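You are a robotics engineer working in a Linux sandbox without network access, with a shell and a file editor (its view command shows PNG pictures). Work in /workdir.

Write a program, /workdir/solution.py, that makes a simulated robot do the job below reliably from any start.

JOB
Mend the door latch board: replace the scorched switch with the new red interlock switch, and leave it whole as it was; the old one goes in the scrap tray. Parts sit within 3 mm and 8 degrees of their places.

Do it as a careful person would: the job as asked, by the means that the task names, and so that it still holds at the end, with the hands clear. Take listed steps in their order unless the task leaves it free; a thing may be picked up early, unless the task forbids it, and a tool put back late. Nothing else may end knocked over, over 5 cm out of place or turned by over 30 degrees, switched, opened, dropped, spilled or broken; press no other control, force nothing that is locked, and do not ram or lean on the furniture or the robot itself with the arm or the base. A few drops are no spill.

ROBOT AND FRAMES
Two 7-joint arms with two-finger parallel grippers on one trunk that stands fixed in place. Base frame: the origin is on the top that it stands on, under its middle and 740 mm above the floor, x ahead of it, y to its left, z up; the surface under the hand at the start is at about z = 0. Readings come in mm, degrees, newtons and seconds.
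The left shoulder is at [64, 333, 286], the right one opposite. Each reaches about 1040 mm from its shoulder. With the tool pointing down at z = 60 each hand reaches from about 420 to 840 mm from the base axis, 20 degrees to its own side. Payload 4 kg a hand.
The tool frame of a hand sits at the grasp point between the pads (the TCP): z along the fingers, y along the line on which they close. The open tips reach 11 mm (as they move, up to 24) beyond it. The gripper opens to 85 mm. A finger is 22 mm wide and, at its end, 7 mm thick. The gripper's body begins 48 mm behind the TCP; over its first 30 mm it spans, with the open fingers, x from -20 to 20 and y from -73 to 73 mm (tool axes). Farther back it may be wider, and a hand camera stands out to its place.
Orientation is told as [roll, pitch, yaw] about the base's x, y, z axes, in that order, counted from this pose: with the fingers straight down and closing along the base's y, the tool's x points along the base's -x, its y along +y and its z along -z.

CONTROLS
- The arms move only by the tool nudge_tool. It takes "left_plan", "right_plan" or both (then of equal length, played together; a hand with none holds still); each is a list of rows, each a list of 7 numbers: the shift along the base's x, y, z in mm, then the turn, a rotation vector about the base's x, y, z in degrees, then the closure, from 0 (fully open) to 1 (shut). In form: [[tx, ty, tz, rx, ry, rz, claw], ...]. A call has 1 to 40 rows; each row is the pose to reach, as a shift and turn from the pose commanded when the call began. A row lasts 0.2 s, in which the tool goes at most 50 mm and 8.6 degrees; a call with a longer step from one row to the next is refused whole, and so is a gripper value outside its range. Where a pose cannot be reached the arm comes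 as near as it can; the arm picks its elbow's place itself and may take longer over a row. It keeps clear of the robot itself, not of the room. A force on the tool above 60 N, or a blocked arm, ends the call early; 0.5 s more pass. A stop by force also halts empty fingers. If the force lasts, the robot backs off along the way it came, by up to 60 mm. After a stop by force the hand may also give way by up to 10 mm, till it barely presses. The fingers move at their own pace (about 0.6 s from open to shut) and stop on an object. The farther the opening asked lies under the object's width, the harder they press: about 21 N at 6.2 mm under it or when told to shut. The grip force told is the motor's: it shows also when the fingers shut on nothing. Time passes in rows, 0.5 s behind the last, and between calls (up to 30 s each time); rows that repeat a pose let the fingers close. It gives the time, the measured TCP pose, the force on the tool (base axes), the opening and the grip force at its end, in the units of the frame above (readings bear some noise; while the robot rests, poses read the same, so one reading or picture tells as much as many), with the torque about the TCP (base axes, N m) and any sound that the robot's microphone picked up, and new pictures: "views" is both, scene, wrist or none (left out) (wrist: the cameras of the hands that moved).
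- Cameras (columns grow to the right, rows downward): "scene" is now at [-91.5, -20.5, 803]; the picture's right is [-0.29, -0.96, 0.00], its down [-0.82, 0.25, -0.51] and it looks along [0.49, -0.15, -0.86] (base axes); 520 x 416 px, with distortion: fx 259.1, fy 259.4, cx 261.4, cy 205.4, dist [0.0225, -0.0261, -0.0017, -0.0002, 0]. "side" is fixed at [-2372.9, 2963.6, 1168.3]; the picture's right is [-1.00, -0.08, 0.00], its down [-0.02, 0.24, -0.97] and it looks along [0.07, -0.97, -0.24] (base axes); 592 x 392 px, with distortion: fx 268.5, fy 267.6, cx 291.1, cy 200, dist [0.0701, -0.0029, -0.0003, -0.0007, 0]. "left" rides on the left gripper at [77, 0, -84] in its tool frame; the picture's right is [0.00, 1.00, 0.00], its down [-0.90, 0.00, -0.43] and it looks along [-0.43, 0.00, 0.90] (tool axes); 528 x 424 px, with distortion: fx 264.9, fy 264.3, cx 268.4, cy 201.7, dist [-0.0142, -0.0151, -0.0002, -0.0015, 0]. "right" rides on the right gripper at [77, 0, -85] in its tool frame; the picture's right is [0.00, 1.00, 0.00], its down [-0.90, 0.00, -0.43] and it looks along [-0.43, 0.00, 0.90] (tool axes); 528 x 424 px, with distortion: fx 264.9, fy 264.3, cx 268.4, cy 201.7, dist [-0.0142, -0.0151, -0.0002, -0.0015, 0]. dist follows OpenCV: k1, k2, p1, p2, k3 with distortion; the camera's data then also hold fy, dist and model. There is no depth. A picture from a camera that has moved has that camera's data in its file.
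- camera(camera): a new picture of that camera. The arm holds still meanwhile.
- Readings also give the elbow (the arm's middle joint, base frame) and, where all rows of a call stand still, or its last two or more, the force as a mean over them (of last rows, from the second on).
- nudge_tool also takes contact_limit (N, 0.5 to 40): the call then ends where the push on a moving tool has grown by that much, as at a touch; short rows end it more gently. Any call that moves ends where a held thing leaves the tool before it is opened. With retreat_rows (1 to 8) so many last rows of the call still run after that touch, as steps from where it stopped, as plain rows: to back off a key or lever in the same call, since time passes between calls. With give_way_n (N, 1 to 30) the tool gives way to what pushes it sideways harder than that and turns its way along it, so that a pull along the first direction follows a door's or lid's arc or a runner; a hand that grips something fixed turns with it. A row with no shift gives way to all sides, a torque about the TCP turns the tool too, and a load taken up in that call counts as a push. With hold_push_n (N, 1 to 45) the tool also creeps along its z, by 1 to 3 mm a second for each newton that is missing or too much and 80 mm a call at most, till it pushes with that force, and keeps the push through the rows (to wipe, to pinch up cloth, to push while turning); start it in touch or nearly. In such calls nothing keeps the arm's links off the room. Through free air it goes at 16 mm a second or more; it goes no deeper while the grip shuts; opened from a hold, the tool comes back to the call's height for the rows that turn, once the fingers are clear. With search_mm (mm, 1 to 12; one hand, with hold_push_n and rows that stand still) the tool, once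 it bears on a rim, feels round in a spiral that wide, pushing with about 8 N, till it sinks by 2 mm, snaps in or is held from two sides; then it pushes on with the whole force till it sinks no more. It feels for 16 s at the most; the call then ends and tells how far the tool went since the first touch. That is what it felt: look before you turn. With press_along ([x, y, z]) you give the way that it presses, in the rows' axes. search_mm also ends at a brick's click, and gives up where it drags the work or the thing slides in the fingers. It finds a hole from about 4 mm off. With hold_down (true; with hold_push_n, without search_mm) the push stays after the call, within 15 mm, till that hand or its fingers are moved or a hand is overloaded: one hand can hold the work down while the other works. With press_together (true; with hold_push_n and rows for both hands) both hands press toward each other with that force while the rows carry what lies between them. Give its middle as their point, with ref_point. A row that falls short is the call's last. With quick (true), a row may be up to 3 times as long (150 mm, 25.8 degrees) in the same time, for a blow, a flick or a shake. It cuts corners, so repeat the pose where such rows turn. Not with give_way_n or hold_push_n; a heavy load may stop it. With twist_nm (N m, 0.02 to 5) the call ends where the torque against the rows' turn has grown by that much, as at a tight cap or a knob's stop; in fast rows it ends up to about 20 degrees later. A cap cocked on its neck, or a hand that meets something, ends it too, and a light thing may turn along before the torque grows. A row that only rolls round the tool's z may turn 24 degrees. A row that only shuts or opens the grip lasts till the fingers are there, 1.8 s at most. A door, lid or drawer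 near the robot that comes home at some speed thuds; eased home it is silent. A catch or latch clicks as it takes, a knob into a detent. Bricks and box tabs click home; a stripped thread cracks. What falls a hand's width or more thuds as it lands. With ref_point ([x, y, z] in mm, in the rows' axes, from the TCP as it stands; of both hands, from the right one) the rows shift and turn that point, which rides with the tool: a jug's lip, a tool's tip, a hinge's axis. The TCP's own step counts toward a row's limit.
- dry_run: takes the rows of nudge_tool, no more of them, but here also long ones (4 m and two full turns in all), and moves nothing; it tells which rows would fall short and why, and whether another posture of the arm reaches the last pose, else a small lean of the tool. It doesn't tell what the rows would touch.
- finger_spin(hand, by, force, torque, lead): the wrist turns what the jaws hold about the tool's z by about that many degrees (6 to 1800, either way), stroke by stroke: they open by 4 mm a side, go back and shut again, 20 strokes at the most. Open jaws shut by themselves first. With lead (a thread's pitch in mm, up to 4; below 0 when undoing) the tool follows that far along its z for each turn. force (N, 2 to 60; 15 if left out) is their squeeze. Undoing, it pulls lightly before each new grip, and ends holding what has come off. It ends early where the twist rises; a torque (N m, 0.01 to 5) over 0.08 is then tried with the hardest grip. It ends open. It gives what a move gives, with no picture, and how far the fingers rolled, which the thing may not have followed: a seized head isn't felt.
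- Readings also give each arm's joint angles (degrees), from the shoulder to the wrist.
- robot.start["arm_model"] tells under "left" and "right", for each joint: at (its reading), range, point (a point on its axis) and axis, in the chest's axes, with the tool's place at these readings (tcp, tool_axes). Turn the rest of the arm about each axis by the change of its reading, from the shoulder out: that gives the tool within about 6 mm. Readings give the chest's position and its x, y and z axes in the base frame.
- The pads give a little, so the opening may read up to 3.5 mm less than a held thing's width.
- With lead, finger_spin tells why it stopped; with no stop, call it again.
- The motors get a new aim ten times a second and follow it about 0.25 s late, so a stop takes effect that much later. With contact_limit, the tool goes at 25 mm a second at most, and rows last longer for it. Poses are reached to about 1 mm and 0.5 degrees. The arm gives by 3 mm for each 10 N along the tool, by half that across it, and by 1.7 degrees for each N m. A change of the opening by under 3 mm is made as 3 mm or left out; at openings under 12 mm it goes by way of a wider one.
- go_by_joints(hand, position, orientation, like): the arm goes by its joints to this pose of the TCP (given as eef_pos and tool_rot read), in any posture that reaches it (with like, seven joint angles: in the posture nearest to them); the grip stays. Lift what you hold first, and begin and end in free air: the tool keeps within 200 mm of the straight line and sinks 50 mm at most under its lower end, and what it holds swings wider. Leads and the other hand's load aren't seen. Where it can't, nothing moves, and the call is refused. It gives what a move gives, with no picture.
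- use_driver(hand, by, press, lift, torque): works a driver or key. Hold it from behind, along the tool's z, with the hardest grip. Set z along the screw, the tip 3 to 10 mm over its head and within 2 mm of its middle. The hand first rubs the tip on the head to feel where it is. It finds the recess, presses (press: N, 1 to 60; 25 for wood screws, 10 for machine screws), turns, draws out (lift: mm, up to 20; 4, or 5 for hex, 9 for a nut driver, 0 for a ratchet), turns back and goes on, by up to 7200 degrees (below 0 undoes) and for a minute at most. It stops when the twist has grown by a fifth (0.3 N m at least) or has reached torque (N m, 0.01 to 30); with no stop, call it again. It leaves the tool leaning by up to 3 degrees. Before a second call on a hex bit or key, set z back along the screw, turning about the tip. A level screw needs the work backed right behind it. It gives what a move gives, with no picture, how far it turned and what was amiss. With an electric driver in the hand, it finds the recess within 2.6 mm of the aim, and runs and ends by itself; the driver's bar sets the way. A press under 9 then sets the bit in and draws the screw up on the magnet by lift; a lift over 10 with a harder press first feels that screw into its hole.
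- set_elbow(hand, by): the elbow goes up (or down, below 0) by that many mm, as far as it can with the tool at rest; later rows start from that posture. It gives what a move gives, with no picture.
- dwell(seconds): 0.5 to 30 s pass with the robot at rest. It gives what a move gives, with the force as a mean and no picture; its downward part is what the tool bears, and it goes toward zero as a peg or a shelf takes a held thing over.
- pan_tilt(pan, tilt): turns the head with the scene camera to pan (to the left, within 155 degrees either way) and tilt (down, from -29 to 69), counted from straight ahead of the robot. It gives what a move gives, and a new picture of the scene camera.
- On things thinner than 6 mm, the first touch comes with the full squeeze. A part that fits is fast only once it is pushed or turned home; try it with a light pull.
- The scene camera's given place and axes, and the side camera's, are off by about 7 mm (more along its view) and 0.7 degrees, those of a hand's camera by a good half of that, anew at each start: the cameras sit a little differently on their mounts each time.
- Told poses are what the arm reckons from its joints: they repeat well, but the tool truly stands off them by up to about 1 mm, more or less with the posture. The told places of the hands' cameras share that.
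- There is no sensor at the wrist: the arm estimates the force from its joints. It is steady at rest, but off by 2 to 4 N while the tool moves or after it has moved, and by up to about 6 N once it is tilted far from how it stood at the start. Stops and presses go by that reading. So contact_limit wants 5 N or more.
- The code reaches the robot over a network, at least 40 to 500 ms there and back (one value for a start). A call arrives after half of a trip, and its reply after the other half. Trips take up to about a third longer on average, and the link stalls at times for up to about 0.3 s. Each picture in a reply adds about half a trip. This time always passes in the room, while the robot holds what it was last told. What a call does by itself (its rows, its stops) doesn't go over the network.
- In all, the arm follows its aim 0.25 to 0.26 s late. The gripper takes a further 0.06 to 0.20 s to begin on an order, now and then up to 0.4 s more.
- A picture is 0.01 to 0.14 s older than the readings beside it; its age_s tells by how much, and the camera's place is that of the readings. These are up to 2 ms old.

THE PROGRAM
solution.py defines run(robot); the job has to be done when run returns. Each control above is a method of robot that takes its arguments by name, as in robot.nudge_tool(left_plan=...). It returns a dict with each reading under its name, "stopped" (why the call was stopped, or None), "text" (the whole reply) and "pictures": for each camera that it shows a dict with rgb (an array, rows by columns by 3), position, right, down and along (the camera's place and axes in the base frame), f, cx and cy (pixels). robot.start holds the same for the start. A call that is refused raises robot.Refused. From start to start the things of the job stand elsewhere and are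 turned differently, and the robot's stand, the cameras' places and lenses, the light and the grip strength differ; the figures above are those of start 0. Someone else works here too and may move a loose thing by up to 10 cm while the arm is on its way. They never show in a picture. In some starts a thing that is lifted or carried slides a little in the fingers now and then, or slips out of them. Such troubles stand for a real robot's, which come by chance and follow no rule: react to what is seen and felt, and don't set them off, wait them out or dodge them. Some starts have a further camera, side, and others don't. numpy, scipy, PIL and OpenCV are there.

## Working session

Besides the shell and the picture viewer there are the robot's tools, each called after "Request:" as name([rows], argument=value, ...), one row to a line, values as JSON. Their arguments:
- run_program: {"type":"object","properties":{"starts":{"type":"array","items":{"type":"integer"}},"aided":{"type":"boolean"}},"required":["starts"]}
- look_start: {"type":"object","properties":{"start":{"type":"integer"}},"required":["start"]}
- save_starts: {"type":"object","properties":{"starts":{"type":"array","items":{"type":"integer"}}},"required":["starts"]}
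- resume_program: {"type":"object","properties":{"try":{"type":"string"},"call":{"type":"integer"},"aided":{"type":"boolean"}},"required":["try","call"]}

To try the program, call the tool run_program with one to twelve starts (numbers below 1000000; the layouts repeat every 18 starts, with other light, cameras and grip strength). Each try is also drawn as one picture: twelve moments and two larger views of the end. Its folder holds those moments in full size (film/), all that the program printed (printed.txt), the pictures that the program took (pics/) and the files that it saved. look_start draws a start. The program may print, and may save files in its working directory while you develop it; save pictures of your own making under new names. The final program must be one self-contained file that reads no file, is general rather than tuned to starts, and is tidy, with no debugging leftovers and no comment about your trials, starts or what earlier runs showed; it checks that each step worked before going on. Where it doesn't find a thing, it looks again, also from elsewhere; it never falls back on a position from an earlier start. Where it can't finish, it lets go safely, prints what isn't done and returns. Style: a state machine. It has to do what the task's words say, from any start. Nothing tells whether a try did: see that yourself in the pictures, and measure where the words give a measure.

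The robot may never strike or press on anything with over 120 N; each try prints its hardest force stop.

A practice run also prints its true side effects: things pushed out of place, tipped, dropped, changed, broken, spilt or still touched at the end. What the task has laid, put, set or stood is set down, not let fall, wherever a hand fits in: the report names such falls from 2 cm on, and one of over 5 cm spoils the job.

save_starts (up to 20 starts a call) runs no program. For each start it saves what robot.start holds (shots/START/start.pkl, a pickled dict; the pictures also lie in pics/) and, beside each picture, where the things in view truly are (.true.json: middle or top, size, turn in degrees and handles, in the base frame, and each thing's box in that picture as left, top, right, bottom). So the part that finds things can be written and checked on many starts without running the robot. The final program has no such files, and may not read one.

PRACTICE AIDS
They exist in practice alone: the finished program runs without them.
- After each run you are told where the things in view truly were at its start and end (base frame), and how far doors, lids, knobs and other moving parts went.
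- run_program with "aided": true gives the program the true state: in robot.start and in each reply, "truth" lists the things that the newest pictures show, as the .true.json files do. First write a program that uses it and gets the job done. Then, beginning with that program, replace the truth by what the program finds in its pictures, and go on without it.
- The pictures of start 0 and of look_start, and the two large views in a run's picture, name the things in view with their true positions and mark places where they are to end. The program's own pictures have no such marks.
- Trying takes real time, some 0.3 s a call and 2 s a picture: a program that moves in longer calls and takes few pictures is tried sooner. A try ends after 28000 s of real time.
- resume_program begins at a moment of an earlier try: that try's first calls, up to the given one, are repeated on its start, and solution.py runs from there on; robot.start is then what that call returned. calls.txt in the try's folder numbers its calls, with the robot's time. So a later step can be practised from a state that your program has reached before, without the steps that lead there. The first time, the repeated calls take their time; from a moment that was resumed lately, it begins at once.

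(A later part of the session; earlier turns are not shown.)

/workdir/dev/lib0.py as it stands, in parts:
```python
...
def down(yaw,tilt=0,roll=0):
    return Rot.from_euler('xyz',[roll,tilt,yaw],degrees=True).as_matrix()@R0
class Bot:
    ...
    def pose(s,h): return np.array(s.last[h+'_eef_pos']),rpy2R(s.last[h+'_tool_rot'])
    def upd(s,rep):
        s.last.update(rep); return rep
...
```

View /workdir/view/a.png

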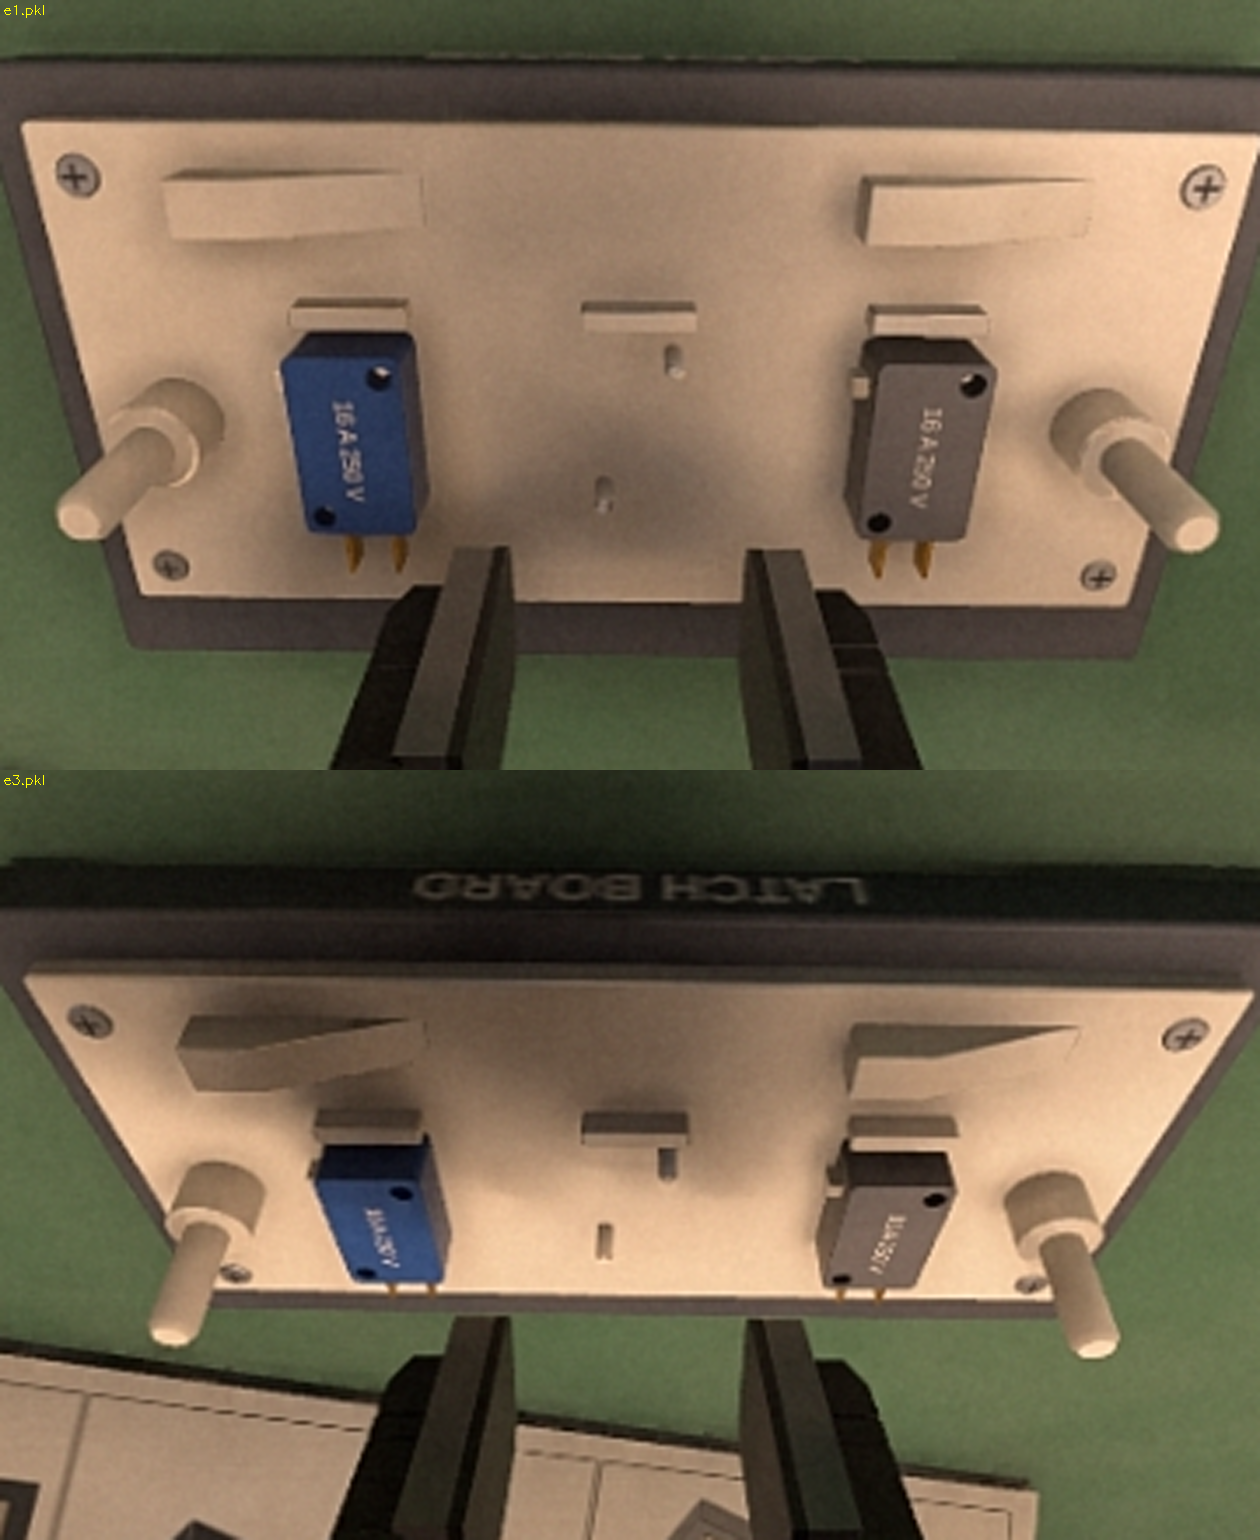

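View /workdir/view/b.png

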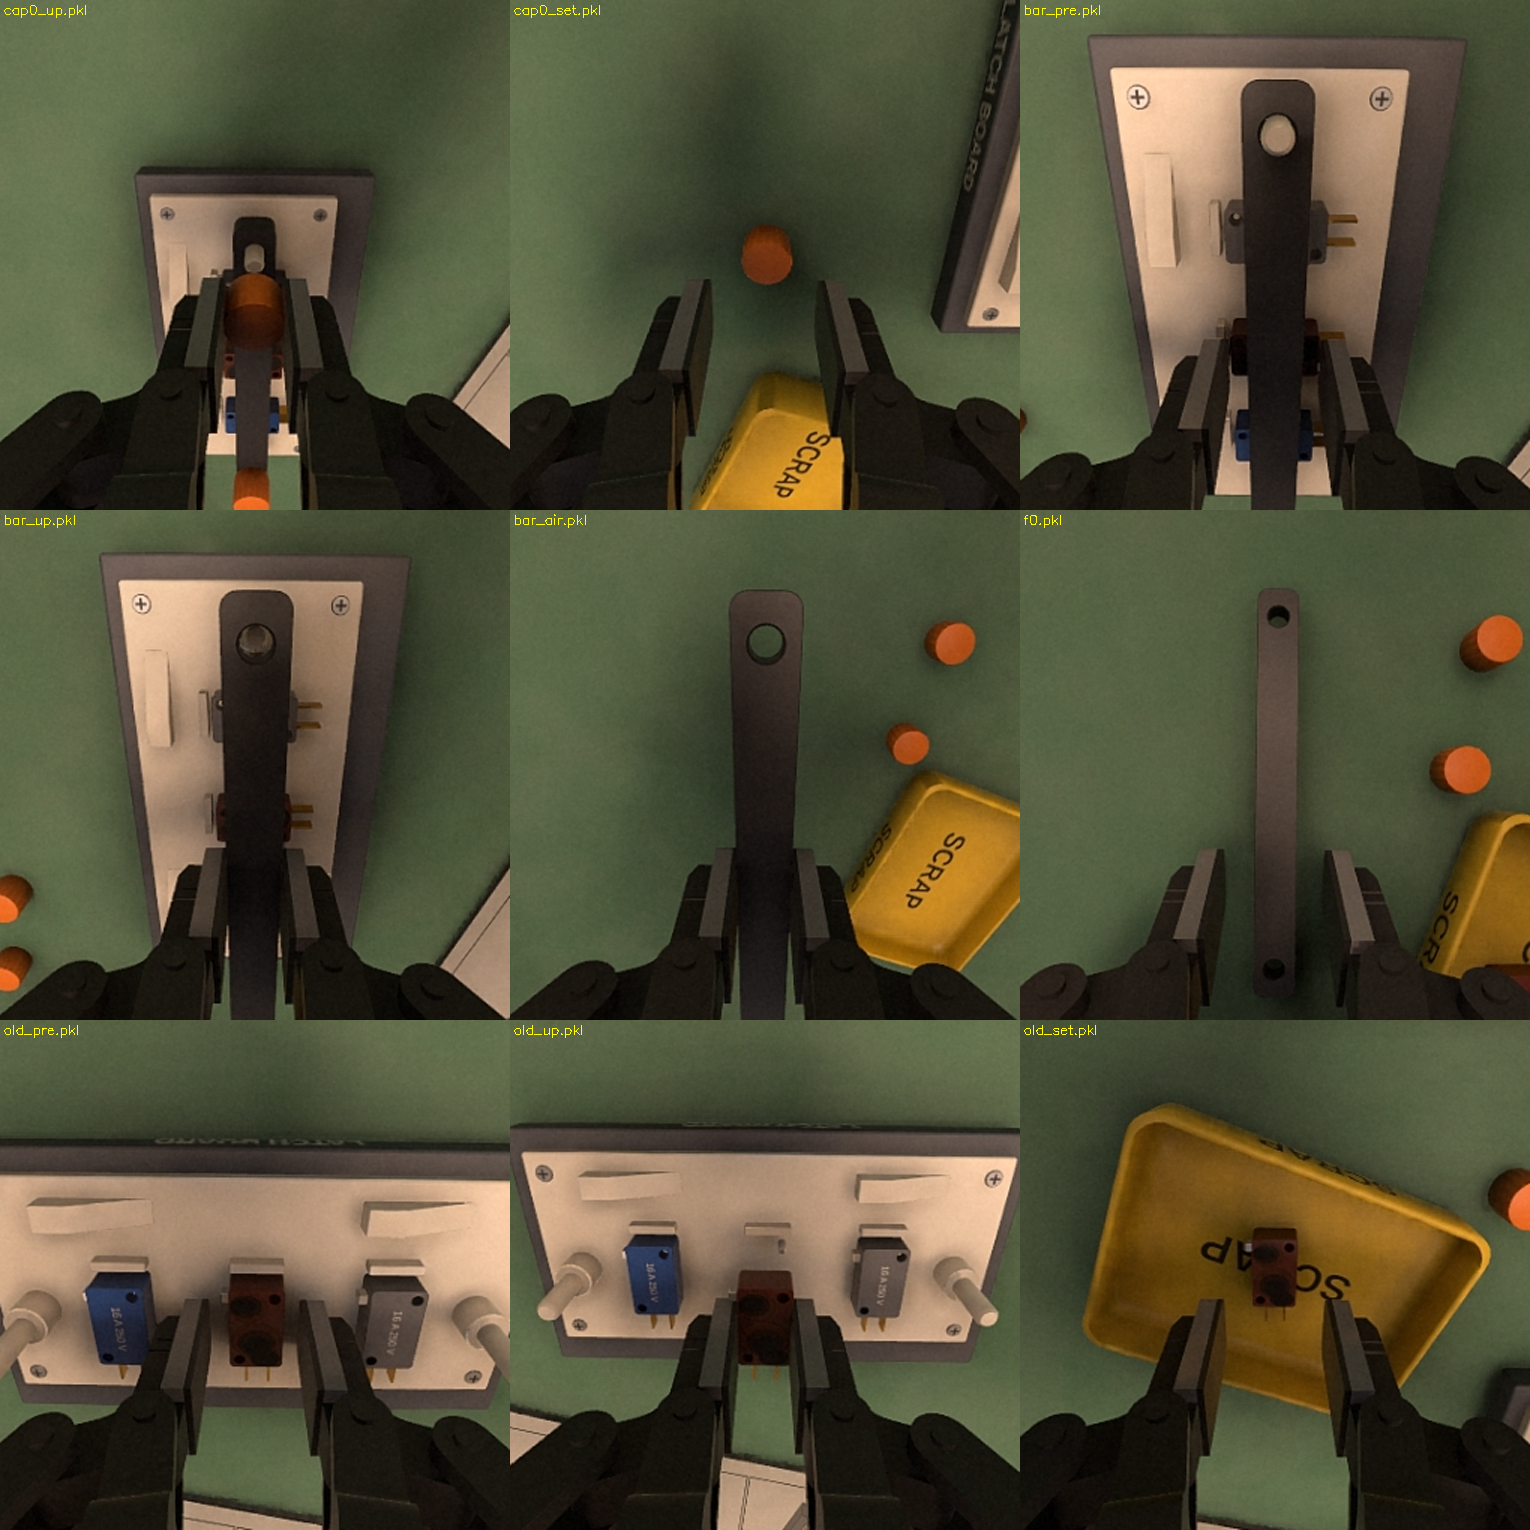

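```bash
cd /workdir && cat dev/lib0.py > solution.py; cat >> solution.py <<'E'
def run(robot):
    b=Bot(robot)
    h='right'
    c,Rc=b.pose(h)
    def go(p=None,R=None,n=None,extra=0,tag='',**kw):
        nonlocal c,Rc
        p=c if p is None else np.array(p,float); R=Rc if R is None else R
        d=p-c; rv=Rot.from_matrix(R@Rc.T).as_rotvec(degrees=True)
        n=n or int(max(1,np.ceil(np.linalg.norm(d)/45),np.ceil(np.linalg.norm(rv)/8)))
        rows=[[*(d*i/n),*(rv*i/n),0.5] for i in range(1,n+1)]; rows+=[rows[-1]]*extra
        r=b.upd(robot.nudge_tool(right_plan=[[float(x) for x in q] for q in rows],**kw))
        c,Rc=p,R
        m,Rm=b.pose(h)
        print('%-8s'%tag,np.round(d,2),'err',np.round(m-c,2),np.round(Rot.from_matrix(Rm@Rc.T).as_rotvec(degrees=True),2),'F',r['right_contact_force'],r['time'],r['stopped'],r['right_joint angles'])
    go([330,-330,330],down(0)); go([330,-330,100],down(30))
    for i in range(3): go(tag='zero')
    for i in range(2): go(extra=5,tag='zero5')
    r=b.upd(robot.dwell(seconds=2)); print(np.array(r['right_eef_pos'])-c)
    for i in range(6): go(c+[0.3,0,0],tag='x+.3')
    for i in range(6): go(c-[0.3,0,0],tag='x-.3')
    for i in range(5): go(c+[0,0.3,0],tag='y+.3')
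    for i in range(5): go(c-[0,0,1],tag='z-1')
    for i in range(4): go(c-[0,0,5],n=5,tag='z-5')
    for i in range(3):
        go(c+[0,0,20],tag='up20'); go(c-[0,0,20],tag='dn20')
    for i in range(3):
        go(c+[0,0,20],tag='up20'); go(c-[0,0,20],n=10,extra=3,tag='dn20s')
    for i in range(4): go(R=Rot.from_euler('z',0.3,degrees=True).as_matrix()@Rc,tag='yaw.3')
    print(robot.dry_run(right_plan=[[-200,200,0,0,0,0,0],[-300,400,0,0,0,0,0]]))
    print(robot.dry_run(right_plan=[[-100,0,0,0,0,0,0],[-200,0,0,0,0,0,0]]))
    print(robot.dry_run(right_plan=[[0,0,0,0,0,170,0],[0,0,0,0,0,340,0]]))
    print(robot.dry_run(right_plan=[[0,0,0,0,0,-90,0],[0,0,0,0,0,-170,0]]))
E
```

```text
(no output)
```

Request:
run_program(starts=[0])

```text
start 0: the program ran to its end; ended at 56 s after 54 calls; force stops 0; side effects: none; picture: runs/005_start0/film.png
truly, at the start (base frame, mm): latch board middle [377.0, -217.0, 24.0], turned -24.0 degrees; grey monitor switch middle [344.0, -198.0, 24.0], turned -24.0 degrees; red interlock switch middle [213.0, -115.0, 5.0], turned -129.0 degrees; blue sensing switch middle [417.0, -230.0, 24.0], turned -24.0 degrees; keeper bar middle [377.0, -217.0, 34.0], turned -24.0 degrees; retainer cap middle [315.0, -190.0, 47.0], turned -24.0 degrees; retainer cap middle [439.0, -245.0, 47.0], turned -24.0 degrees; scorched switch middle [380.0, -214.0, 24.0], turned -24.0 degrees; scrap top [511.0, -387.0, 4.0], turned -45.0 degrees; leaflet middle [551.0, -71.0, 133.0], turned -40.0 degrees; scrap tray middle [511.0, -387.0, 12.0], turned -45.0 degrees
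truly, at the end (base frame, mm): latch board middle [377.0, -217.0, 24.0], turned -24.0 degrees; grey monitor switch middle [344.0, -198.0, 24.0], turned -24.0 degrees; red interlock switch middle [213.0, -115.0, 5.0], turned -129.0 degrees; blue sensing switch middle [417.0, -230.0, 24.0], turned -24.0 degrees; keeper bar middle [377.0, -217.0, 34.0], turned -24.0 degrees; retainer cap middle [315.0, -190.0, 47.0], turned -24.0 degrees; retainer cap middle [439.0, -245.0, 47.0], turned -24.0 degrees; scorched switch middle [380.0, -214.0, 24.0], turned -24.0 degrees; scrap top [511.0, -387.0, 4.0], turned -45.0 degrees; scrap tray middle [511.0, -387.0, 12.0], turned -45.0 degrees; leaflet middle [551.0, -71.0, 133.0], turned -40.0 degrees
.3 0.1 0.7] [ 0.09  0.05 -0.3 ] F [0.1, -0.7, -0.6] 45.0 None [47.9, 28.2, 64.5, 136.9, -43.2, 38.6, -100.3]
dn20s    [  0.   0. -20.] err [-0.1  0.3  0.3] [-0.01  0.22 -0.2 ] F [0.7, 1.5, -0.1] 48.2 None [43.3, 30.9, 58.9, 138.2, -49.3, 35.4, -95.1]
up20     [ 0.  0. 20.] err [0.1 0.1 0. ] [ 0.09  0.05 -0.2 ] F [1.0, -1.0, -0.1] 49.0 None [47.7, 28.2, 64.1, 137.0, -43.2, 38.4, -100.4]
dn20s    [  0.   0. -20.] err [-0.3  0.1  0.4] [-0.01  0.22 -0.2 ] F [1.3, -0.1, 0.6] 52.1 None [43.2, 30.8, 58.8, 138.2, -49.1, 35.3, -95.2]
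yaw.3    [0. 0. 0.] err [-0.3  0.1  0.4] [-0.01  0.22 -0.  ] F [1.8, -0.1, 0.8] 52.9 None [43.1, 30.7, 58.6, 138.2, -49.1, 35.2, -94.8]
yaw.3    [0. 0. 0.] err [-0.3  0.2  0.3] [-0.02  0.22  0.2 ] F [2.0, 0.1, 0.7] 53.7 None [43.0, 30.7, 58.5, 138.2, -49.0, 35.2, -94.4]
yaw.3    [0. 0. 0.] err [-0.3  0.1  0.4] [-0.02  0.22 -0.1 ] F [2.2, 0.0, 0.8] 54.5 None [43.0, 30.6, 58.5, 138.2, -49.0, 35.1, -94.4]
yaw.3    [0. 0. 0.] err [-0.3  0.1  0.3] [-0.02  0.22  0.1 ] F [1.6, 0.6, 0.4] 55.3 None [42.9, 30.6, 58.3, 138.2, -48.9, 35.1, -94.0]
{'stopped': None, 'text': 'right hand would fall short: row 1, 2 (row 1: joint 4, 7 at its end (1 is at the shoulder); short by 198.0 mm and 0.0 degrees; no clear posture reaches the last pose from here; it does with the tool turned by [-13.0, -8.0, 0.0] degrees about the base axes)', 'right hand would fall short': 'row 1, 2 (row 1: joint 4, 7 at its end (1 is at the shoulder); short by 198.0 mm and 0.0 degrees; no clear posture reaches the last pose from here; it does with the tool turned by [-13.0, -8.0, 0.0] degrees about the base axes)', 'pictures': {}}
{'stopped': None, 'text': 'right hand would fall short: row 1, 2 (row 1: joint 4 at its end (1 is at the shoulder); short by 60.0 mm and 0.0 degrees; no clear posture reaches the last pose from here)', 'right hand would fall short': 'row 1, 2 (row 1: joint 4 at its end (1 is at the shoulder); short by 60.0 mm and 0.0 degrees; no clear posture reaches the last pose from here)', 'pictures': {}}
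{'stopped': None, 'text': 'every row is in reach', 'every row is in reach': '', 'pictures': {}}
{'stopped': None, 'text': 'right hand would fall short: row 2 (row 2: the arm would meet the other arm; short by 0.0 mm and 72.0 degrees; another posture of the arm reaches the last pose)', 'right hand would fall short': 'row 2 (row 2: the arm would meet the other arm; short by 0.0 mm and 72.0 degrees; another posture of the arm reaches the last pose)', 'pictures': {}}
```

```bash
cd /workdir && cat runs/005_start0/printed.txt | cut -c1-900
```

```text
         [-81.8 101.4  -5.8] err [0.1 0.1 0.2] [0. 0. 0.] F [0.3, 0.4, 0.4] 1.5 None [86.9, 27.4, 122.6, 108.5, -22.8, 87.3, -140.0]
         [   0.    0. -230.] err [-0.8 -0.6  0.1] [ 0.02  0.36 -0.2 ] F [-0.1, -1.2, 0.7] 3.3 None [49.1, 28.2, 66.7, 136.5, -42.3, 40.1, -100.3]
zero     [0. 0. 0.] err [-0.8 -0.4  0.2] [-0.01  0.22 -0.2 ] F [-0.1, -0.9, 0.3] 4.1 None [49.2, 28.1, 66.8, 136.7, -42.4, 39.9, -100.3]
zero     [0. 0. 0.] err [-0.8 -0.4  0.2] [-0.01  0.22 -0.2 ] F [0.0, -1.0, 0.1] 4.9 None [49.2, 28.1, 66.8, 136.6, -42.4, 39.9, -100.3]
zero     [0. 0. 0.] err [-0.8 -0.4  0.2] [-0.01  0.22 -0.2 ] F [-0.1, -0.7, 0.3] 5.7 None [49.2, 28.1, 66.8, 136.6, -42.4, 39.9, -100.3]
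zero5    [0. 0. 0.] err [-0.7 -0.4  0.2] [-0.01  0.22 -0.2 ] F [-0.1, -0.9, 0.4] 7.4 None [49.2, 28.1, 66.8, 136.6, -42.4, 39.9, -100.3]
zero5    [0. 0. 0.] err [-0.8 -0.4  0.2] [-0.01  0.22 -0.2 ] F [-0.1, -0.9, 0.3] 9.2 None [49.2, 28.1, 66.8, 136.6, -42.4, 39.9, -100.3]
[-0.7 -0.4  0.2]
x+.3     [0.3 0.  0. ] err [0.2 0.3 0.2] [-0.01  0.22 -0.2 ] F [-0.4, -0.7, 0.1] 12.6 None [49.3, 28.3, 66.7, 136.4, -42.4, 40.0, -100.5]
x+.3     [0.3 0.  0. ] err [0.  0.2 0.2] [-0.01  0.22 -0.2 ] F [-0.6, -0.8, 0.1] 13.4 None [49.3, 28.3, 66.7, 136.4, -42.4, 40.0, -100.5]
x+.3     [0.3 0.  0. ] err [-0.3  0.2  0.3] [-0.01  0.22 -0.2 ] F [-0.3, -0.7, 0.0] 14.2 None [49.3, 28.2, 66.7, 136.4, -42.4, 40.0, -100.5]
x+.3     [0.3 0.  0. ] err [-0.6  0.2  0.2] [-0.01  0.22 -0.2 ] F [-0.3, -0.6, 0.3] 14.9 None [49.3, 28.2, 66.7, 136.4, -42.4, 40.0, -100.5]
x+.3     [0.3 0.  0. ] err [0.1 0.1 0.1] [-0.01  0.22 -0.2 ] F [0.3, -0.9, 0.4] 15.7 None [49.1, 28.4, 66.6, 136.3, -42.5, 40.1, -100.4]
x+.3     [0.3 0.  0. ] err [-0.2  0.1  0.1] [-0.01  0.22 -0.2 ] F [0.1, -1.1, 0.2] 16.5 None [49.1, 28.3, 66.6, 136.3, -42.5, 40.1, -100.4]
x-.3     [-0.3  0.   0. ] err [0.1 0.1 0.1] [-0.01  0.22 -0.2 ] F [0.1, -0.8, 0.3] 17.3 None [49.1, 28.3, 66.6, 136.3, -42.5, 40.1, -100.4]
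x-.3     [-0.3  0.   0. ] err [0.4 0.1 0.1] [-0.01  0.22 -0.2 ] F [-0.1, -1.0, 0.2] 18.1 None [49.1, 28.3, 66.6, 136.3, -42.5, 40.1, -100.4]
x-.3     [-0.3  0.   0. ] err [-0.   0.2  0.1] [ 0.04  0.14 -0.2 ] F [0.8, -1.2, 0.4] 18.9 None [49.2, 28.3, 66.6, 136.4, -42.5, 40.0, -100.4]
x-.3     [-0.3  0.   0. ] err [0.3 0.  0. ] [-0.01  0.22 -0.2 ] F [0.5, -1.2, 0.3] 19.6 None [49.1, 28.3, 66.6, 136.4, -42.5, 40.0, -100.4]
x-.3     [-0.3  0.   0. ] err [0.  0.3 0. ] [-0.01  0.22 -0.2 ] F [0.7, -1.2, 0.5] 20.4 None [49.2, 28.2, 66.6, 136.5, -42.5, 39.9, -100.4]
x-.3     [-0.3  0.   0. ] err [ 0.5  0.1 -0.1] [-0.01  0.22 -0.2 ] F [0.8, -1.2, 0.3] 21.2 None [49.2, 28.3, 66.6, 136.5, -42.5, 39.9, -100.4]
y+.3     [0.  0.3 0. ] err [ 0.5 -0.1  0. ] [-0.01  0.22 -0.2 ] F [0.8, -0.9, 0.4] 22.0 None [49.2, 28.3, 66.6, 136.5, -42.5, 39.9, -100.4]
y+.3     [0.  0.3 0. ] err [ 0.5 -0.4  0. ] [-0.01  0.22 -0.2 ] F [0.8, -0.9, 0.1] 22.8 None [49.2, 28.3, 66.6, 136.5, -42.5, 39.9, -100.4]
y+.3     [0.  0.3 0. ] err [ 0.  -0.2 -0.2] [-0.01  0.22 -0.2 ] F [0.3, -0.3, 0.3] 23.5 None [49.3, 28.2, 66.6, 136.6, -42.5, 39.9, -100.5]
y+.3     [0.  0.3 0. ] err [ 0.  -0.6 -0.2] [-0.01  0.22 -0.2 ] F [0.5, -0.3, 0.4] 24.3 None [49.3, 28.2, 66.6, 136.6, -42.5, 39.9, -100.5]
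y+.3     [0.  0.3 0. ] err [ 0.4  0.3 -0.3] [-0.01  0.22 -0.2 ] F [0.6, -0.7, 0.3] 25.1 None [49.5, 28.3, 66.6, 136.5, -42.6, 39.9, -100.7]
z-1      [ 0.  0. -1.] err [ 0.4  0.3 -0.4] [-0.01  0.22 -0.2 ] F [0.9, -0.8, 0.5] 25.9 None [49.2, 28.5, 66.3, 136.6, -42.9, 39.7, -100.4]
z-1      [ 0.  0. -1.] err [ 0.3 -0.1 -0.4] [-0.01  0.22 -0.2 ] F [0.8, -0.1, 0.9] 26.7 None [49.0, 28.6, 66.0, 136.7, -43.2, 39.6, -100.1]
z-1      [ 0.  0. -1.] err [ 0.1  0.2 -0.8] [-0.01  0.22 -0.2 ] F [0.7, 0.0, 0.8] 27.4 None [48.7, 28.7, 65.7, 136.7, -43.5, 39.4, -99.8]
z-1      [ 0.  0. -1.] err [ 0.2 -0.  -0.7] [-0.01  0.22 -0.2 ] F [0.4, 0.7, 0.5] 28.2 None [48.5, 28.8, 65.4, 136.8, -43.8, 39.2, -99.6]
z-1      [ 0.  0. -1.] err [ 0.2 -0.   0.4] [-0.01  0.22 -0.2 ] F [0.6, 0.6, 0.5] 29.0 None [48.5, 28.8, 65.5, 136.8, -43.8, 39.2, -99.6]
z-5      [ 0.  0. -5.] err [ 0.  -0.4 -0.3] [-0.01  0.22 -0.2 ] F [0.7, 0.6, 0.7] 30.6 None [47.1, 29.5, 63.9, 137.2, -45.4, 38.3, -98.0]
z-5      [ 0.  0. -5.] err [-0.5 -0.  -0.2] [-0.01  0.22 -0.2 ] F [0.6, -0.2, 0.5] 32.1 None [46.1, 30.1, 62.6, 137.6, -46.9, 37.5, -96.8]
z-5      [ 0.  0. -5.] err [-0.6  0.3  0.2] [-0.01  0.22 -0.3 ] F [1.7, 0.1, 0.1] 33.7 None [45.1, 30.7, 61.4, 137.9, -48.3, 36.8, -95.7]
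z-5      [ 0.  0. -5.] err [-0.1 -0.1  0. ] [-0.01  0.22 -0.3 ] F [0.7, 0.6, 0.5] 35.3 None [43.8, 31.4, 59.9, 138.2, -50.0, 36.0, -94.2]
up20     [ 0.  0. 20.] err [ 0.  -0.1  0.2] [ 0.04  0.14 -0.2 ] F [1.1, 0.5, 0.9] 36.2 None [48.3, 28.6, 65.2, 137.0, -43.8, 39.0, -99.6]
dn20     [  0.   0. -20.] err [ 0.6  0.3 -0.2] [-0.06  0.31 -0.2 ] F [0.1, -0.1, 0.5] 37.0 None [43.7, 31.4, 59.7, 138.1, -49.8, 36.0, -94.5]
up20     [ 0.  0. 20.] err [-0.2  0.2  0.1] [ 0.04  0.14 -0.2 ] F [0.9, -0.4, 0.4] 37.8 None [48.1, 28.5, 64.9, 137.0, -43.7, 38.8, -99.7]
dn20     [  0.   0. -20.] err [ 0.4 -0.5 -0.5] [-0.06  0.31 -0.2 ] F [0.4, -0.6, 0.6] 38.6 None [43.4, 31.3, 59.4, 138.1, -49.8, 35.8, -94.5]
up20     [ 0.  0. 20.] err [ 0.6  0.1 -0.1] [ 0.09  0.05 -0.3 ] F [0.4, 0.1, -0.3] 39.3 None [47.9, 28.5, 64.7, 136.9, -43.6, 38.7, -99.9]
dn20     [  0.   0. -20.] err [-0.5 -0.2  0.2] [-0.01  0.22 -0.2 ] F [0.2, 0.4, 0.5] 40.3 None [43.5, 31.0, 59.3, 138.2, -49.5, 35.6, -94.7]
up20     [ 0.  0. 20.] err [0.8 0.5 0. ] [ 0.04  0.14 -0.2 ] F [1.2, 0.6, 0.3] 41.0 None [47.9, 28.4, 64.5, 136.9, -43.4, 38.7, -100.1]
dn20s    [  0.   0. -20.] err [ 0.  -0.1  0. ] [-0.01  0.22 -0.2 ] F [1.2, 0.2, -0.3] 44.2 None [43.3, 31.0, 59.1, 138.2, -49.5, 35.5, -94.8]
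up20     [ 0.  0. 20.] err [0.3 0.1 0.7] [ 0.09  0.05 -0.3 ] F [0.1, -0.7, -0.6] 45.0 None [47.9, 28.2, 64.5, 136.9, -43.2, 38.6, -100.3]
dn20s    [  0.   0. -20.] err [-0.1  0.3  0.3] [-0.01  0.22 -0.2 ] F [0.7, 1.5, -0.1] 48.2 None [43.3, 30.9, 58.9, 138.2, -49.3, 35.4, -95.1]
up20     [ 0.  0. 20.] err [0.1 0.1 0. ] [ 0.09  0.05 -0.2 ] F [1.0, -1.0, -0.1] 49.0 None [47.7, 28.2, 64.1, 137.0, -43.2, 38.4, -100.4]
dn20s    [  0.   0. -20.] err [-0.3  0.1  0.4] [-0.01  0.22 -0.2 ] F [1.3, -0.1, 0.6] 52.1 None [43.2, 30.8, 58.8, 138.2, -49.1, 35.3, -95.2]
yaw.3    [0. 0. 0.] err [-0.3  0.1  0.4] [-0.01  0.22 -0.  ] F [1.8, -0.1, 0.8] 52.9 None [43.1, 30.7, 58.6, 138.2, -49.1, 35.2, -94.8]
yaw.3    [0. 0. 0.] err [-0.3  0.2  0.3] [-0.02  0.22  0.2 ] F [2.0, 0.1, 0.7] 53.7 None [43.0, 30.7, 58.5, 138.2, -49.0, 35.2, -94.4]
yaw.3    [0. 0. 0.] err [-0.3  0.1  0.4] [-0.02  0.22 -0.1 ] F [2.2, 0.0, 0.8] 54.5 None [43.0, 30.6, 58.5, 138.2, -49.0, 35.1, -94.4]
yaw.3    [0. 0. 0.] err [-0.3  0.1  0.3] [-0.02  0.22  0.1 ] F [1.6, 0.6, 0.4] 55.3 None [42.9, 30.6, 58.3, 138.2, -48.9, 35.1, -94.0]
{'stopped': None, 'text': 'right hand would fall short: row 1, 2 (row 1: joint 4, 7 at its end (1 is at the shoulder); short by 198.0 mm and 0.0 degrees; no clear posture reaches the last pose from here; it does with the tool turned by [-13.0, -8.0, 0.0] degrees about the base axes)', 'right hand would fall short': 'row 1, 2 (row 1: joint 4, 7 at its end (1 is at the shoulder); short by 198.0 mm and 0.0 degrees; no clear posture reaches the last pose from here; it does with the tool turned by [-13.0, -8.0, 0.0] degrees about the base axes)', 'pictures': {}}
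{'stopped': None, 'text': 'right hand would fall short: row 1, 2 (row 1: joint 4 at its end (1 is at the shoulder); short by 60.0 mm and 0.0 degrees; no clear posture reaches the last pose from here)', 'right hand would fall short': 'row 1, 2 (row 1: joint 4 at its end (1 is at the shoulder); short by 60.0 mm and 0.0 degrees; no clear posture reaches the last pose from here)', 'pictures': {}}
{'stopped': None, 'text': 'every row is in reach', 'every row is in reach': '', 'pictures': {}}
{'stopped': None, 'text': 'right hand would fall short: row 2 (row 2: the arm would meet the other arm; short by 0.0 mm and 72.0 degrees; another posture of the arm reaches the last pose)', 'right hand would fall short': 'row 2 (row 2: the arm would meet the other arm; short by 0.0 mm and 72.0 degrees; another posture of the arm reaches the last pose)', 'pictures': {}}
```

```bash
cd /workdir && cat > dev/cam0.py <<'E'
import numpy as np,cv2,pickle
from scipy.spatial.transform import Rotation as Rot
class V:
    def __init__(s,f):
        d=pickle.load(open(f,'rb')); s.d=d; p=d['pic']; s.p=p; s.rgb=p['rgb']
        s.K=np.array([[p['f'],0,p['cx']],[0,p['fy'],p['cy']],[0,0,1]]); s.dist=np.array(p['dist'],float)
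        s.R=Rot.from_matrix(np.array([p['right'],p['down'],p['along']]).T).as_matrix(); s.t=np.array(p['position'],float)
    def proj(s,P,R=None,t=None):
        R=s.R if R is None else R; t=s.t if t is None else t
        c=(np.asarray(P,float)-t)@R; x=c[...,0]/c[...,2]; y=c[...,1]/c[...,2]; r2=x*x+y*y; k1,k2,p1,p2,k3=s.dist
        g=1+k1*r2+k2*r2*r2
        return np.stack([s.K[0,0]*(x*g+2*p1*x*y+p2*(r2+2*x*x))+s.K[0,2], s.K[1,1]*(y*g+p1*(r2+2*y*y)+2*p2*x*y)+s.K[1,2]],-1)
    def rect(s,c,yaw,z,ext=(100,60),res=0.2,R=None,t=None):
        X,Y=np.meshgrid(np.arange(-ext[0],ext[0],res),np.arange(ext[1],-ext[1],-res)); a=np.radians(yaw)
        P=np.stack([c[0]+X*np.cos(a)-Y*np.sin(a),c[1]+X*np.sin(a)+Y*np.cos(a),X*0+z],-1)
        uv=s.proj(P,R,t).astype(np.float32)
        return cv2.remap(s.rgb,uv[...,0],uv[...,1],cv2.INTER_CUBIC)
def grid(im,ext,res,step=10):
    im=im.copy()
    for x in range(-int(ext[0]//step)*step,int(ext[0]),step):
        u=int(round((x+ext[0])/res)); cv2.line(im,(u,0),(u,12),(0,255,255),1); cv2.putText(im,str(x),(u-10,24),0,0.35,(0,255,255),1)
        for y in range(-int(ext[1]//step)*step,int(ext[1]),step):
            v=int(round((ext[1]-y)/res)); cv2.drawMarker(im,(u,v),(0,255,255),0,5)
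            if x==0: cv2.putText(im,str(y),(2,v+4),0,0.35,(0,255,255),1)
    return im
E
cat > dev/t1.py <<'E'
import sys; sys.path.insert(0,'dev')
from cam0 import *
ims=[grid(V(f'runs/004_start0/{n}.pkl').rect((377,-217),-24,19,(100,60),0.16),(100,60),0.16) for n in('e1','e6')]
cv2.imwrite('view/a.png',np.vstack(ims)[:,:,::-1])
E
python3 dev/t1.py
```

```text
(no output)
```

View /workdir/view/a.png

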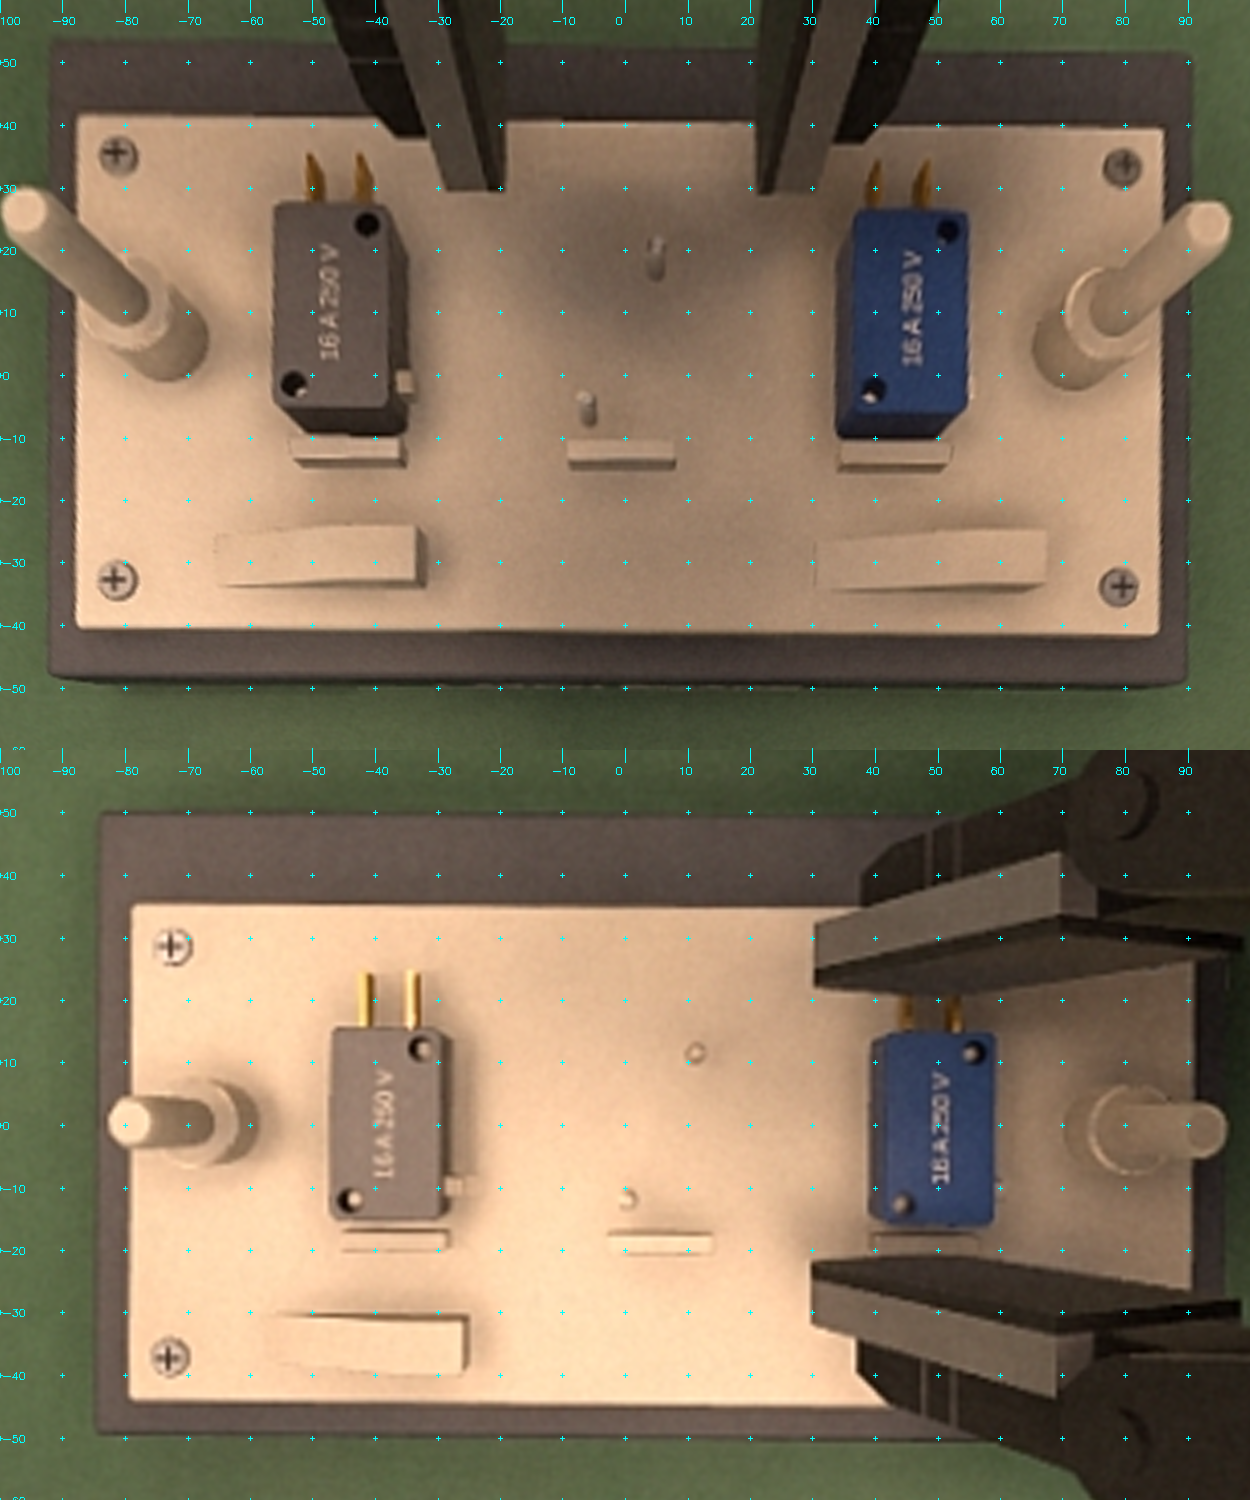

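```bash
cd /workdir && awk '{print $1,$2,$4}' runs/004_start0/calls.txt | tr '\n' ';' | cut -c1-1800; cat dev/lib0.py > solution.py; cat >> solution.py <<'E'
class A:
    def __init__(s,robot,h): s.r=robot; s.h=h; s.b=Bot(robot); s.c,s.Rc=s.b.pose(h); s.claw=1
    def go(s,p=None,R=None,n=None,extra=0,tag=None,**kw):
        p=s.c if p is None else np.array(p,float); R=s.Rc if R is None else R
        d=p-s.c; rv=Rot.from_matrix(R@s.Rc.T).as_rotvec(degrees=True)
        n=n or int(max(1,np.ceil(np.linalg.norm(d)/45),np.ceil(np.linalg.norm(rv)/8)))
        rows=[[*(d*i/n),*(rv*i/n),s.claw] for i in range(1,n+1)]; rows+=[rows[-1]]*extra
        r=s.b.upd(s.r.nudge_tool(**{s.h+'_plan':[[float(x) for x in q] for q in rows]},**kw))
        s.c,s.Rc=p,R
        if r['stopped']: s.c,s.Rc=s.b.pose(s.h)[0],R
        s.rep=r
        return r
    @property
    def m(s): return s.b.pose(s.h)[0]
    def trim(s,p,tol=0.25):
        for i in range(6):
            e=np.array(p)-s.m
            if np.linalg.norm(e[:2])<tol: break
            s.go(s.c+e*[.8,.8,0.5])
        return i
def heard(r): return [l for l in r['text'].split('\n') if 'heard' in l]
def run(robot):
    a=A(robot,'right'); p0=a.m.copy(); print(p0)
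    y=np.radians(-24); ex=np.array([np.cos(y),np.sin(y),0]); ey=np.array([-np.sin(y),np.cos(y),0]); ez=np.array([0,0,1.])
    for dx,dy in [(0,0),(.5,0),(-.5,0),(1,0),(-1,0),(0,1),(0,-1),(1.5,0),(-1.5,0),(0,1.5),(0,-1.5),(2,0),(0,2),(0,0)]:
        a.go(a.c+ez*(p0[2]+10-a.m[2]),n=5)
        p=p0+dx*ex+dy*ey+9.5*ez
        a.go(a.c+p-a.m); k=a.trim(p); e=a.m-p0
        r=a.go(a.c-ez*(a.m[2]-p0[2]+3),n=12,contact_limit=6); f=a.m-p0
        print((dx,dy),k,'from',np.round([e@ex,e@ey,e[2]],2),'to',np.round([f@ex,f@ey,f[2]],2),r['right_contact_force'],r['stopped'],heard(r))
    print(r['text'])
    print([(t['name'],t.get('centre'),t['yaw']) for t in robot.camera(camera='right')['truth']])
E
```

```text
1 1.5 nudge_tool;2 3.4 nudge_tool;3 4.7 nudge_tool;4 5.7 nudge_tool;5 5.8 camera;6 7.6 nudge_tool;7 7.7 camera;8 9.7 nudge_tool;9 9.8 camera;10 10.6 nudge_tool;11 12.0 nudge_tool;12 12.1 camera;13 13.3 nudge_tool;14 15.6 nudge_tool;15 17.0 nudge_tool;16 17.8 nudge_tool;17 17.9 camera;18 19.0 nudge_tool;19 20.2 nudge_tool;20 21.4 nudge_tool;21 22.4 nudge_tool;22 22.5 camera;23 24.4 nudge_tool;24 24.4 camera;25 26.5 nudge_tool;26 26.5 camera;27 27.4 nudge_tool;28 28.7 nudge_tool;29 28.8 camera;30 30.0 nudge_tool;31 32.3 nudge_tool;32 33.6 nudge_tool;33 34.4 nudge_tool;34 34.5 camera;35 35.7 nudge_tool;36 37.2 nudge_tool;37 38.4 nudge_tool;38 39.4 nudge_tool;39 39.4 camera;40 41.1 nudge_tool;41 41.1 camera;42 43.2 nudge_tool;43 43.2 camera;44 44.1 nudge_tool;45 45.9 nudge_tool;46 45.9 camera;47 47.2 nudge_tool;48 49.5 nudge_tool;49 51.1 nudge_tool;50 51.9 nudge_tool;51 52.0 camera;52 53.0 nudge_tool;53 56.0 nudge_tool;54 56.1 camera;55 57.1 nudge_tool;56 57.2 camera;57 58.2 nudge_tool;58 59.4 nudge_tool;59 60.4 nudge_tool;60 60.5 camera;61 62.1 nudge_tool;62 62.1 camera;63 64.2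 nudge_tool;64 64.2 camera;65 65.3 nudge_tool;66 66.9 nudge_tool;67 66.9 camera;68 68.0 nudge_tool;69 70.2 nudge_tool;70 71.8 nudge_tool;71 72.5 nudge_tool;72 72.6 camera;73 73.8 nudge_tool;74 75.5 nudge_tool;75 75.6 camera;76 76.4 nudge_tool;77 76.5 camera;78 77.5 nudge_tool;79 77.6 camera;80 78.4 nudge_tool;81 80.2 nudge_tool;82 80.3 camera;83 82.1 nudge_tool;84 83.9 nudge_tool;85 84.0 camera;86 85.8 nudge_tool;87 85.9 camera;88 87.9 nudge_tool;89 88.0 camera;90 89.0 nudge_tool;91 89.1 camera;92 89.9 nudge_tool;93 90.0 camera;94 90.8 nudge_tool;95 90.9 camera;96 93.2 nudge_tool;97 94.6 nudge_tool;98 94.7 camera;99 98.5 nudge_tool;100 98.5 camera;
```

Request:
resume_program(try="runs/004_start0", call=61, aided=true)

```text
start 0: the program ran to its end; ended at 169 s after 91 calls; force stops 0; side effects: lb worn is still touched; picture: runs/006_start0/film.png
truly, at the start (base frame, mm): latch board middle [377.0, -217.0, 24.0], turned -24.0 degrees; grey monitor switch middle [344.0, -198.0, 24.0], turned -24.0 degrees; red interlock switch middle [213.0, -115.0, 5.0], turned -129.0 degrees; blue sensing switch middle [417.0, -230.0, 24.0], turned -24.0 degrees; keeper bar middle [377.0, -217.0, 34.0], turned -24.0 degrees; retainer cap middle [315.0, -190.0, 47.0], turned -24.0 degrees; retainer cap middle [439.0, -245.0, 47.0], turned -24.0 degrees; scorched switch middle [380.0, -214.0, 24.0], turned -24.0 degrees; scrap top [511.0, -387.0, 4.0], turned -45.0 degrees; leaflet middle [551.0, -71.0, 133.0], turned -40.0 degrees; scrap tray middle [511.0, -387.0, 12.0], turned -45.0 degrees
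truly, at the end (base frame, mm): latch board middle [377.0, -217.0, 24.0], turned -24.0 degrees; grey monitor switch middle [344.0, -198.0, 24.0], turned -24.0 degrees; red interlock switch middle [213.0, -115.0, 5.0], turned -129.0 degrees; blue sensing switch middle [417.0, -230.0, 24.0], turned -24.0 degrees; keeper bar middle [401.0, -450.0, 5.0], turned -24.0 degrees; retainer cap middle [380.0, -350.0, 8.0], turned -24.0 degrees; retainer cap middle [421.0, -381.0, 8.0], turned -24.0 degrees; scorched switch middle [380.0, -214.0, 24.0], turned -24.0 degrees; scrap top [511.0, -387.0, 4.0], turned -45.0 degrees; leaflet middle [551.0, -71.0, 133.0], turned -40.0 degrees; scrap tray middle [511.0, -387.0, 12.0], turned -45.0 degrees
uch as was asked; the commanded pose now lies on the row's line, as far along as the tool got []
(0, -1.5) 0 from [-0.03 -1.66  9.  ] to [ 0.19 -1.67  6.8 ] [0.3, 0.0, 0.0] stopped in row 6 (right hand): the force on the tool changed by as much as was asked; the commanded pose now lies on the row's line, as far along as the tool got []
(2, 0) 5 from [2.47 0.11 9.3 ] to [2.43 0.2  6.8 ] [-0.7, -1.7, 0.7] stopped in row 6 (right hand): the force on the tool changed by as much as was asked; the commanded pose now lies on the row's line, as far along as the tool got []
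(0, 2) 5 from [-0.09  1.93  8.6 ] to [-0.23  0.77 -0.2 ] [-0.3, -0.7, 1.9] stopped in row 12 (right hand): the force on the tool changed by as much as was asked; the commanded pose now lies on the row's line, as far along as the tool got []
(0, 0) 0 from [-0.05 -0.13  9.6 ] to [0.1  0.26 0.  ] [0.5, 0.4, 0.0] stopped in row 12 (right hand): the force on the tool changed by as much as was asked; the commanded pose now lies on the row's line, as far along as the tool got []
time: 168.7
left_eef_pos: [374.8, -36.5, 349.5]
left_tool_rot: [0.0, 0.0, 0.0]
left_contact_force: [0.0, -0.1, -0.5]
left_moment: [0.07, 0.03, 0.03]
left_opening: 85.3
left_gripper_force: 0.0
left_joint angles: [51.8, 23.6, 4.3, 68.7, -1.7, 87.8, 132.3]
left_elbow: [169.0, 201.0, 671.1]
right_eef_pos: [378.0, -214.5, 45.3]
right_tool_rot: [-0.2, 0.0, 66.0]
right_contact_force: [0.5, 0.4, 0.0]
right_moment: [-0.09, 0.11, 0.16]
right_opening: 15.9
right_gripper_force: 20.7
right_joint angles: [49.6, 36.2, 41.2, 127.6, -46.6, 32.2, -86.7]
right_elbow: [228.9, -142.1, 623.0]
right joints allow a turn about the tool's z of: [100.0, -360.0]
chest position: [0.1, 0.1, 285.9]
chest axes: [[1.0, 0.0, 0.0], [0.0, 1.0, 0.0], [0.0, 0.0, 1.0]]
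head pan, tilt: [-16.6, 59.4]
stopped in row 12 (right hand): the force on the tool changed by as much as was asked; the commanded pose now lies on the row's line, as far along as the tool got
[('latch board', [377.0, -217.0, 24.0], -24.0), ('grey monitor switch', [344.0, -198.0, 24.0], -24.0), ('red interlock switch', [213.0, -115.0, 5.0], -129.0), ('blue sensing switch', [417.0, -230.0, 24.0], -24.0), ('keeper bar', [401.0, -450.0, 5.0], -24.0), ('retainer cap', [380.0, -350.0, 8.0], -24.0), ('retainer cap', [421.0, -381.0, 8.0], -24.0), ('scorched switch', [380.0, -214.0, 24.0], -24.0), ('scrap', None, -45.0), ('leaflet', [551.0, -71.0, 133.0], -40.0), ('scrap tray', [511.0, -387.0, 12.0], -45.0)]
```

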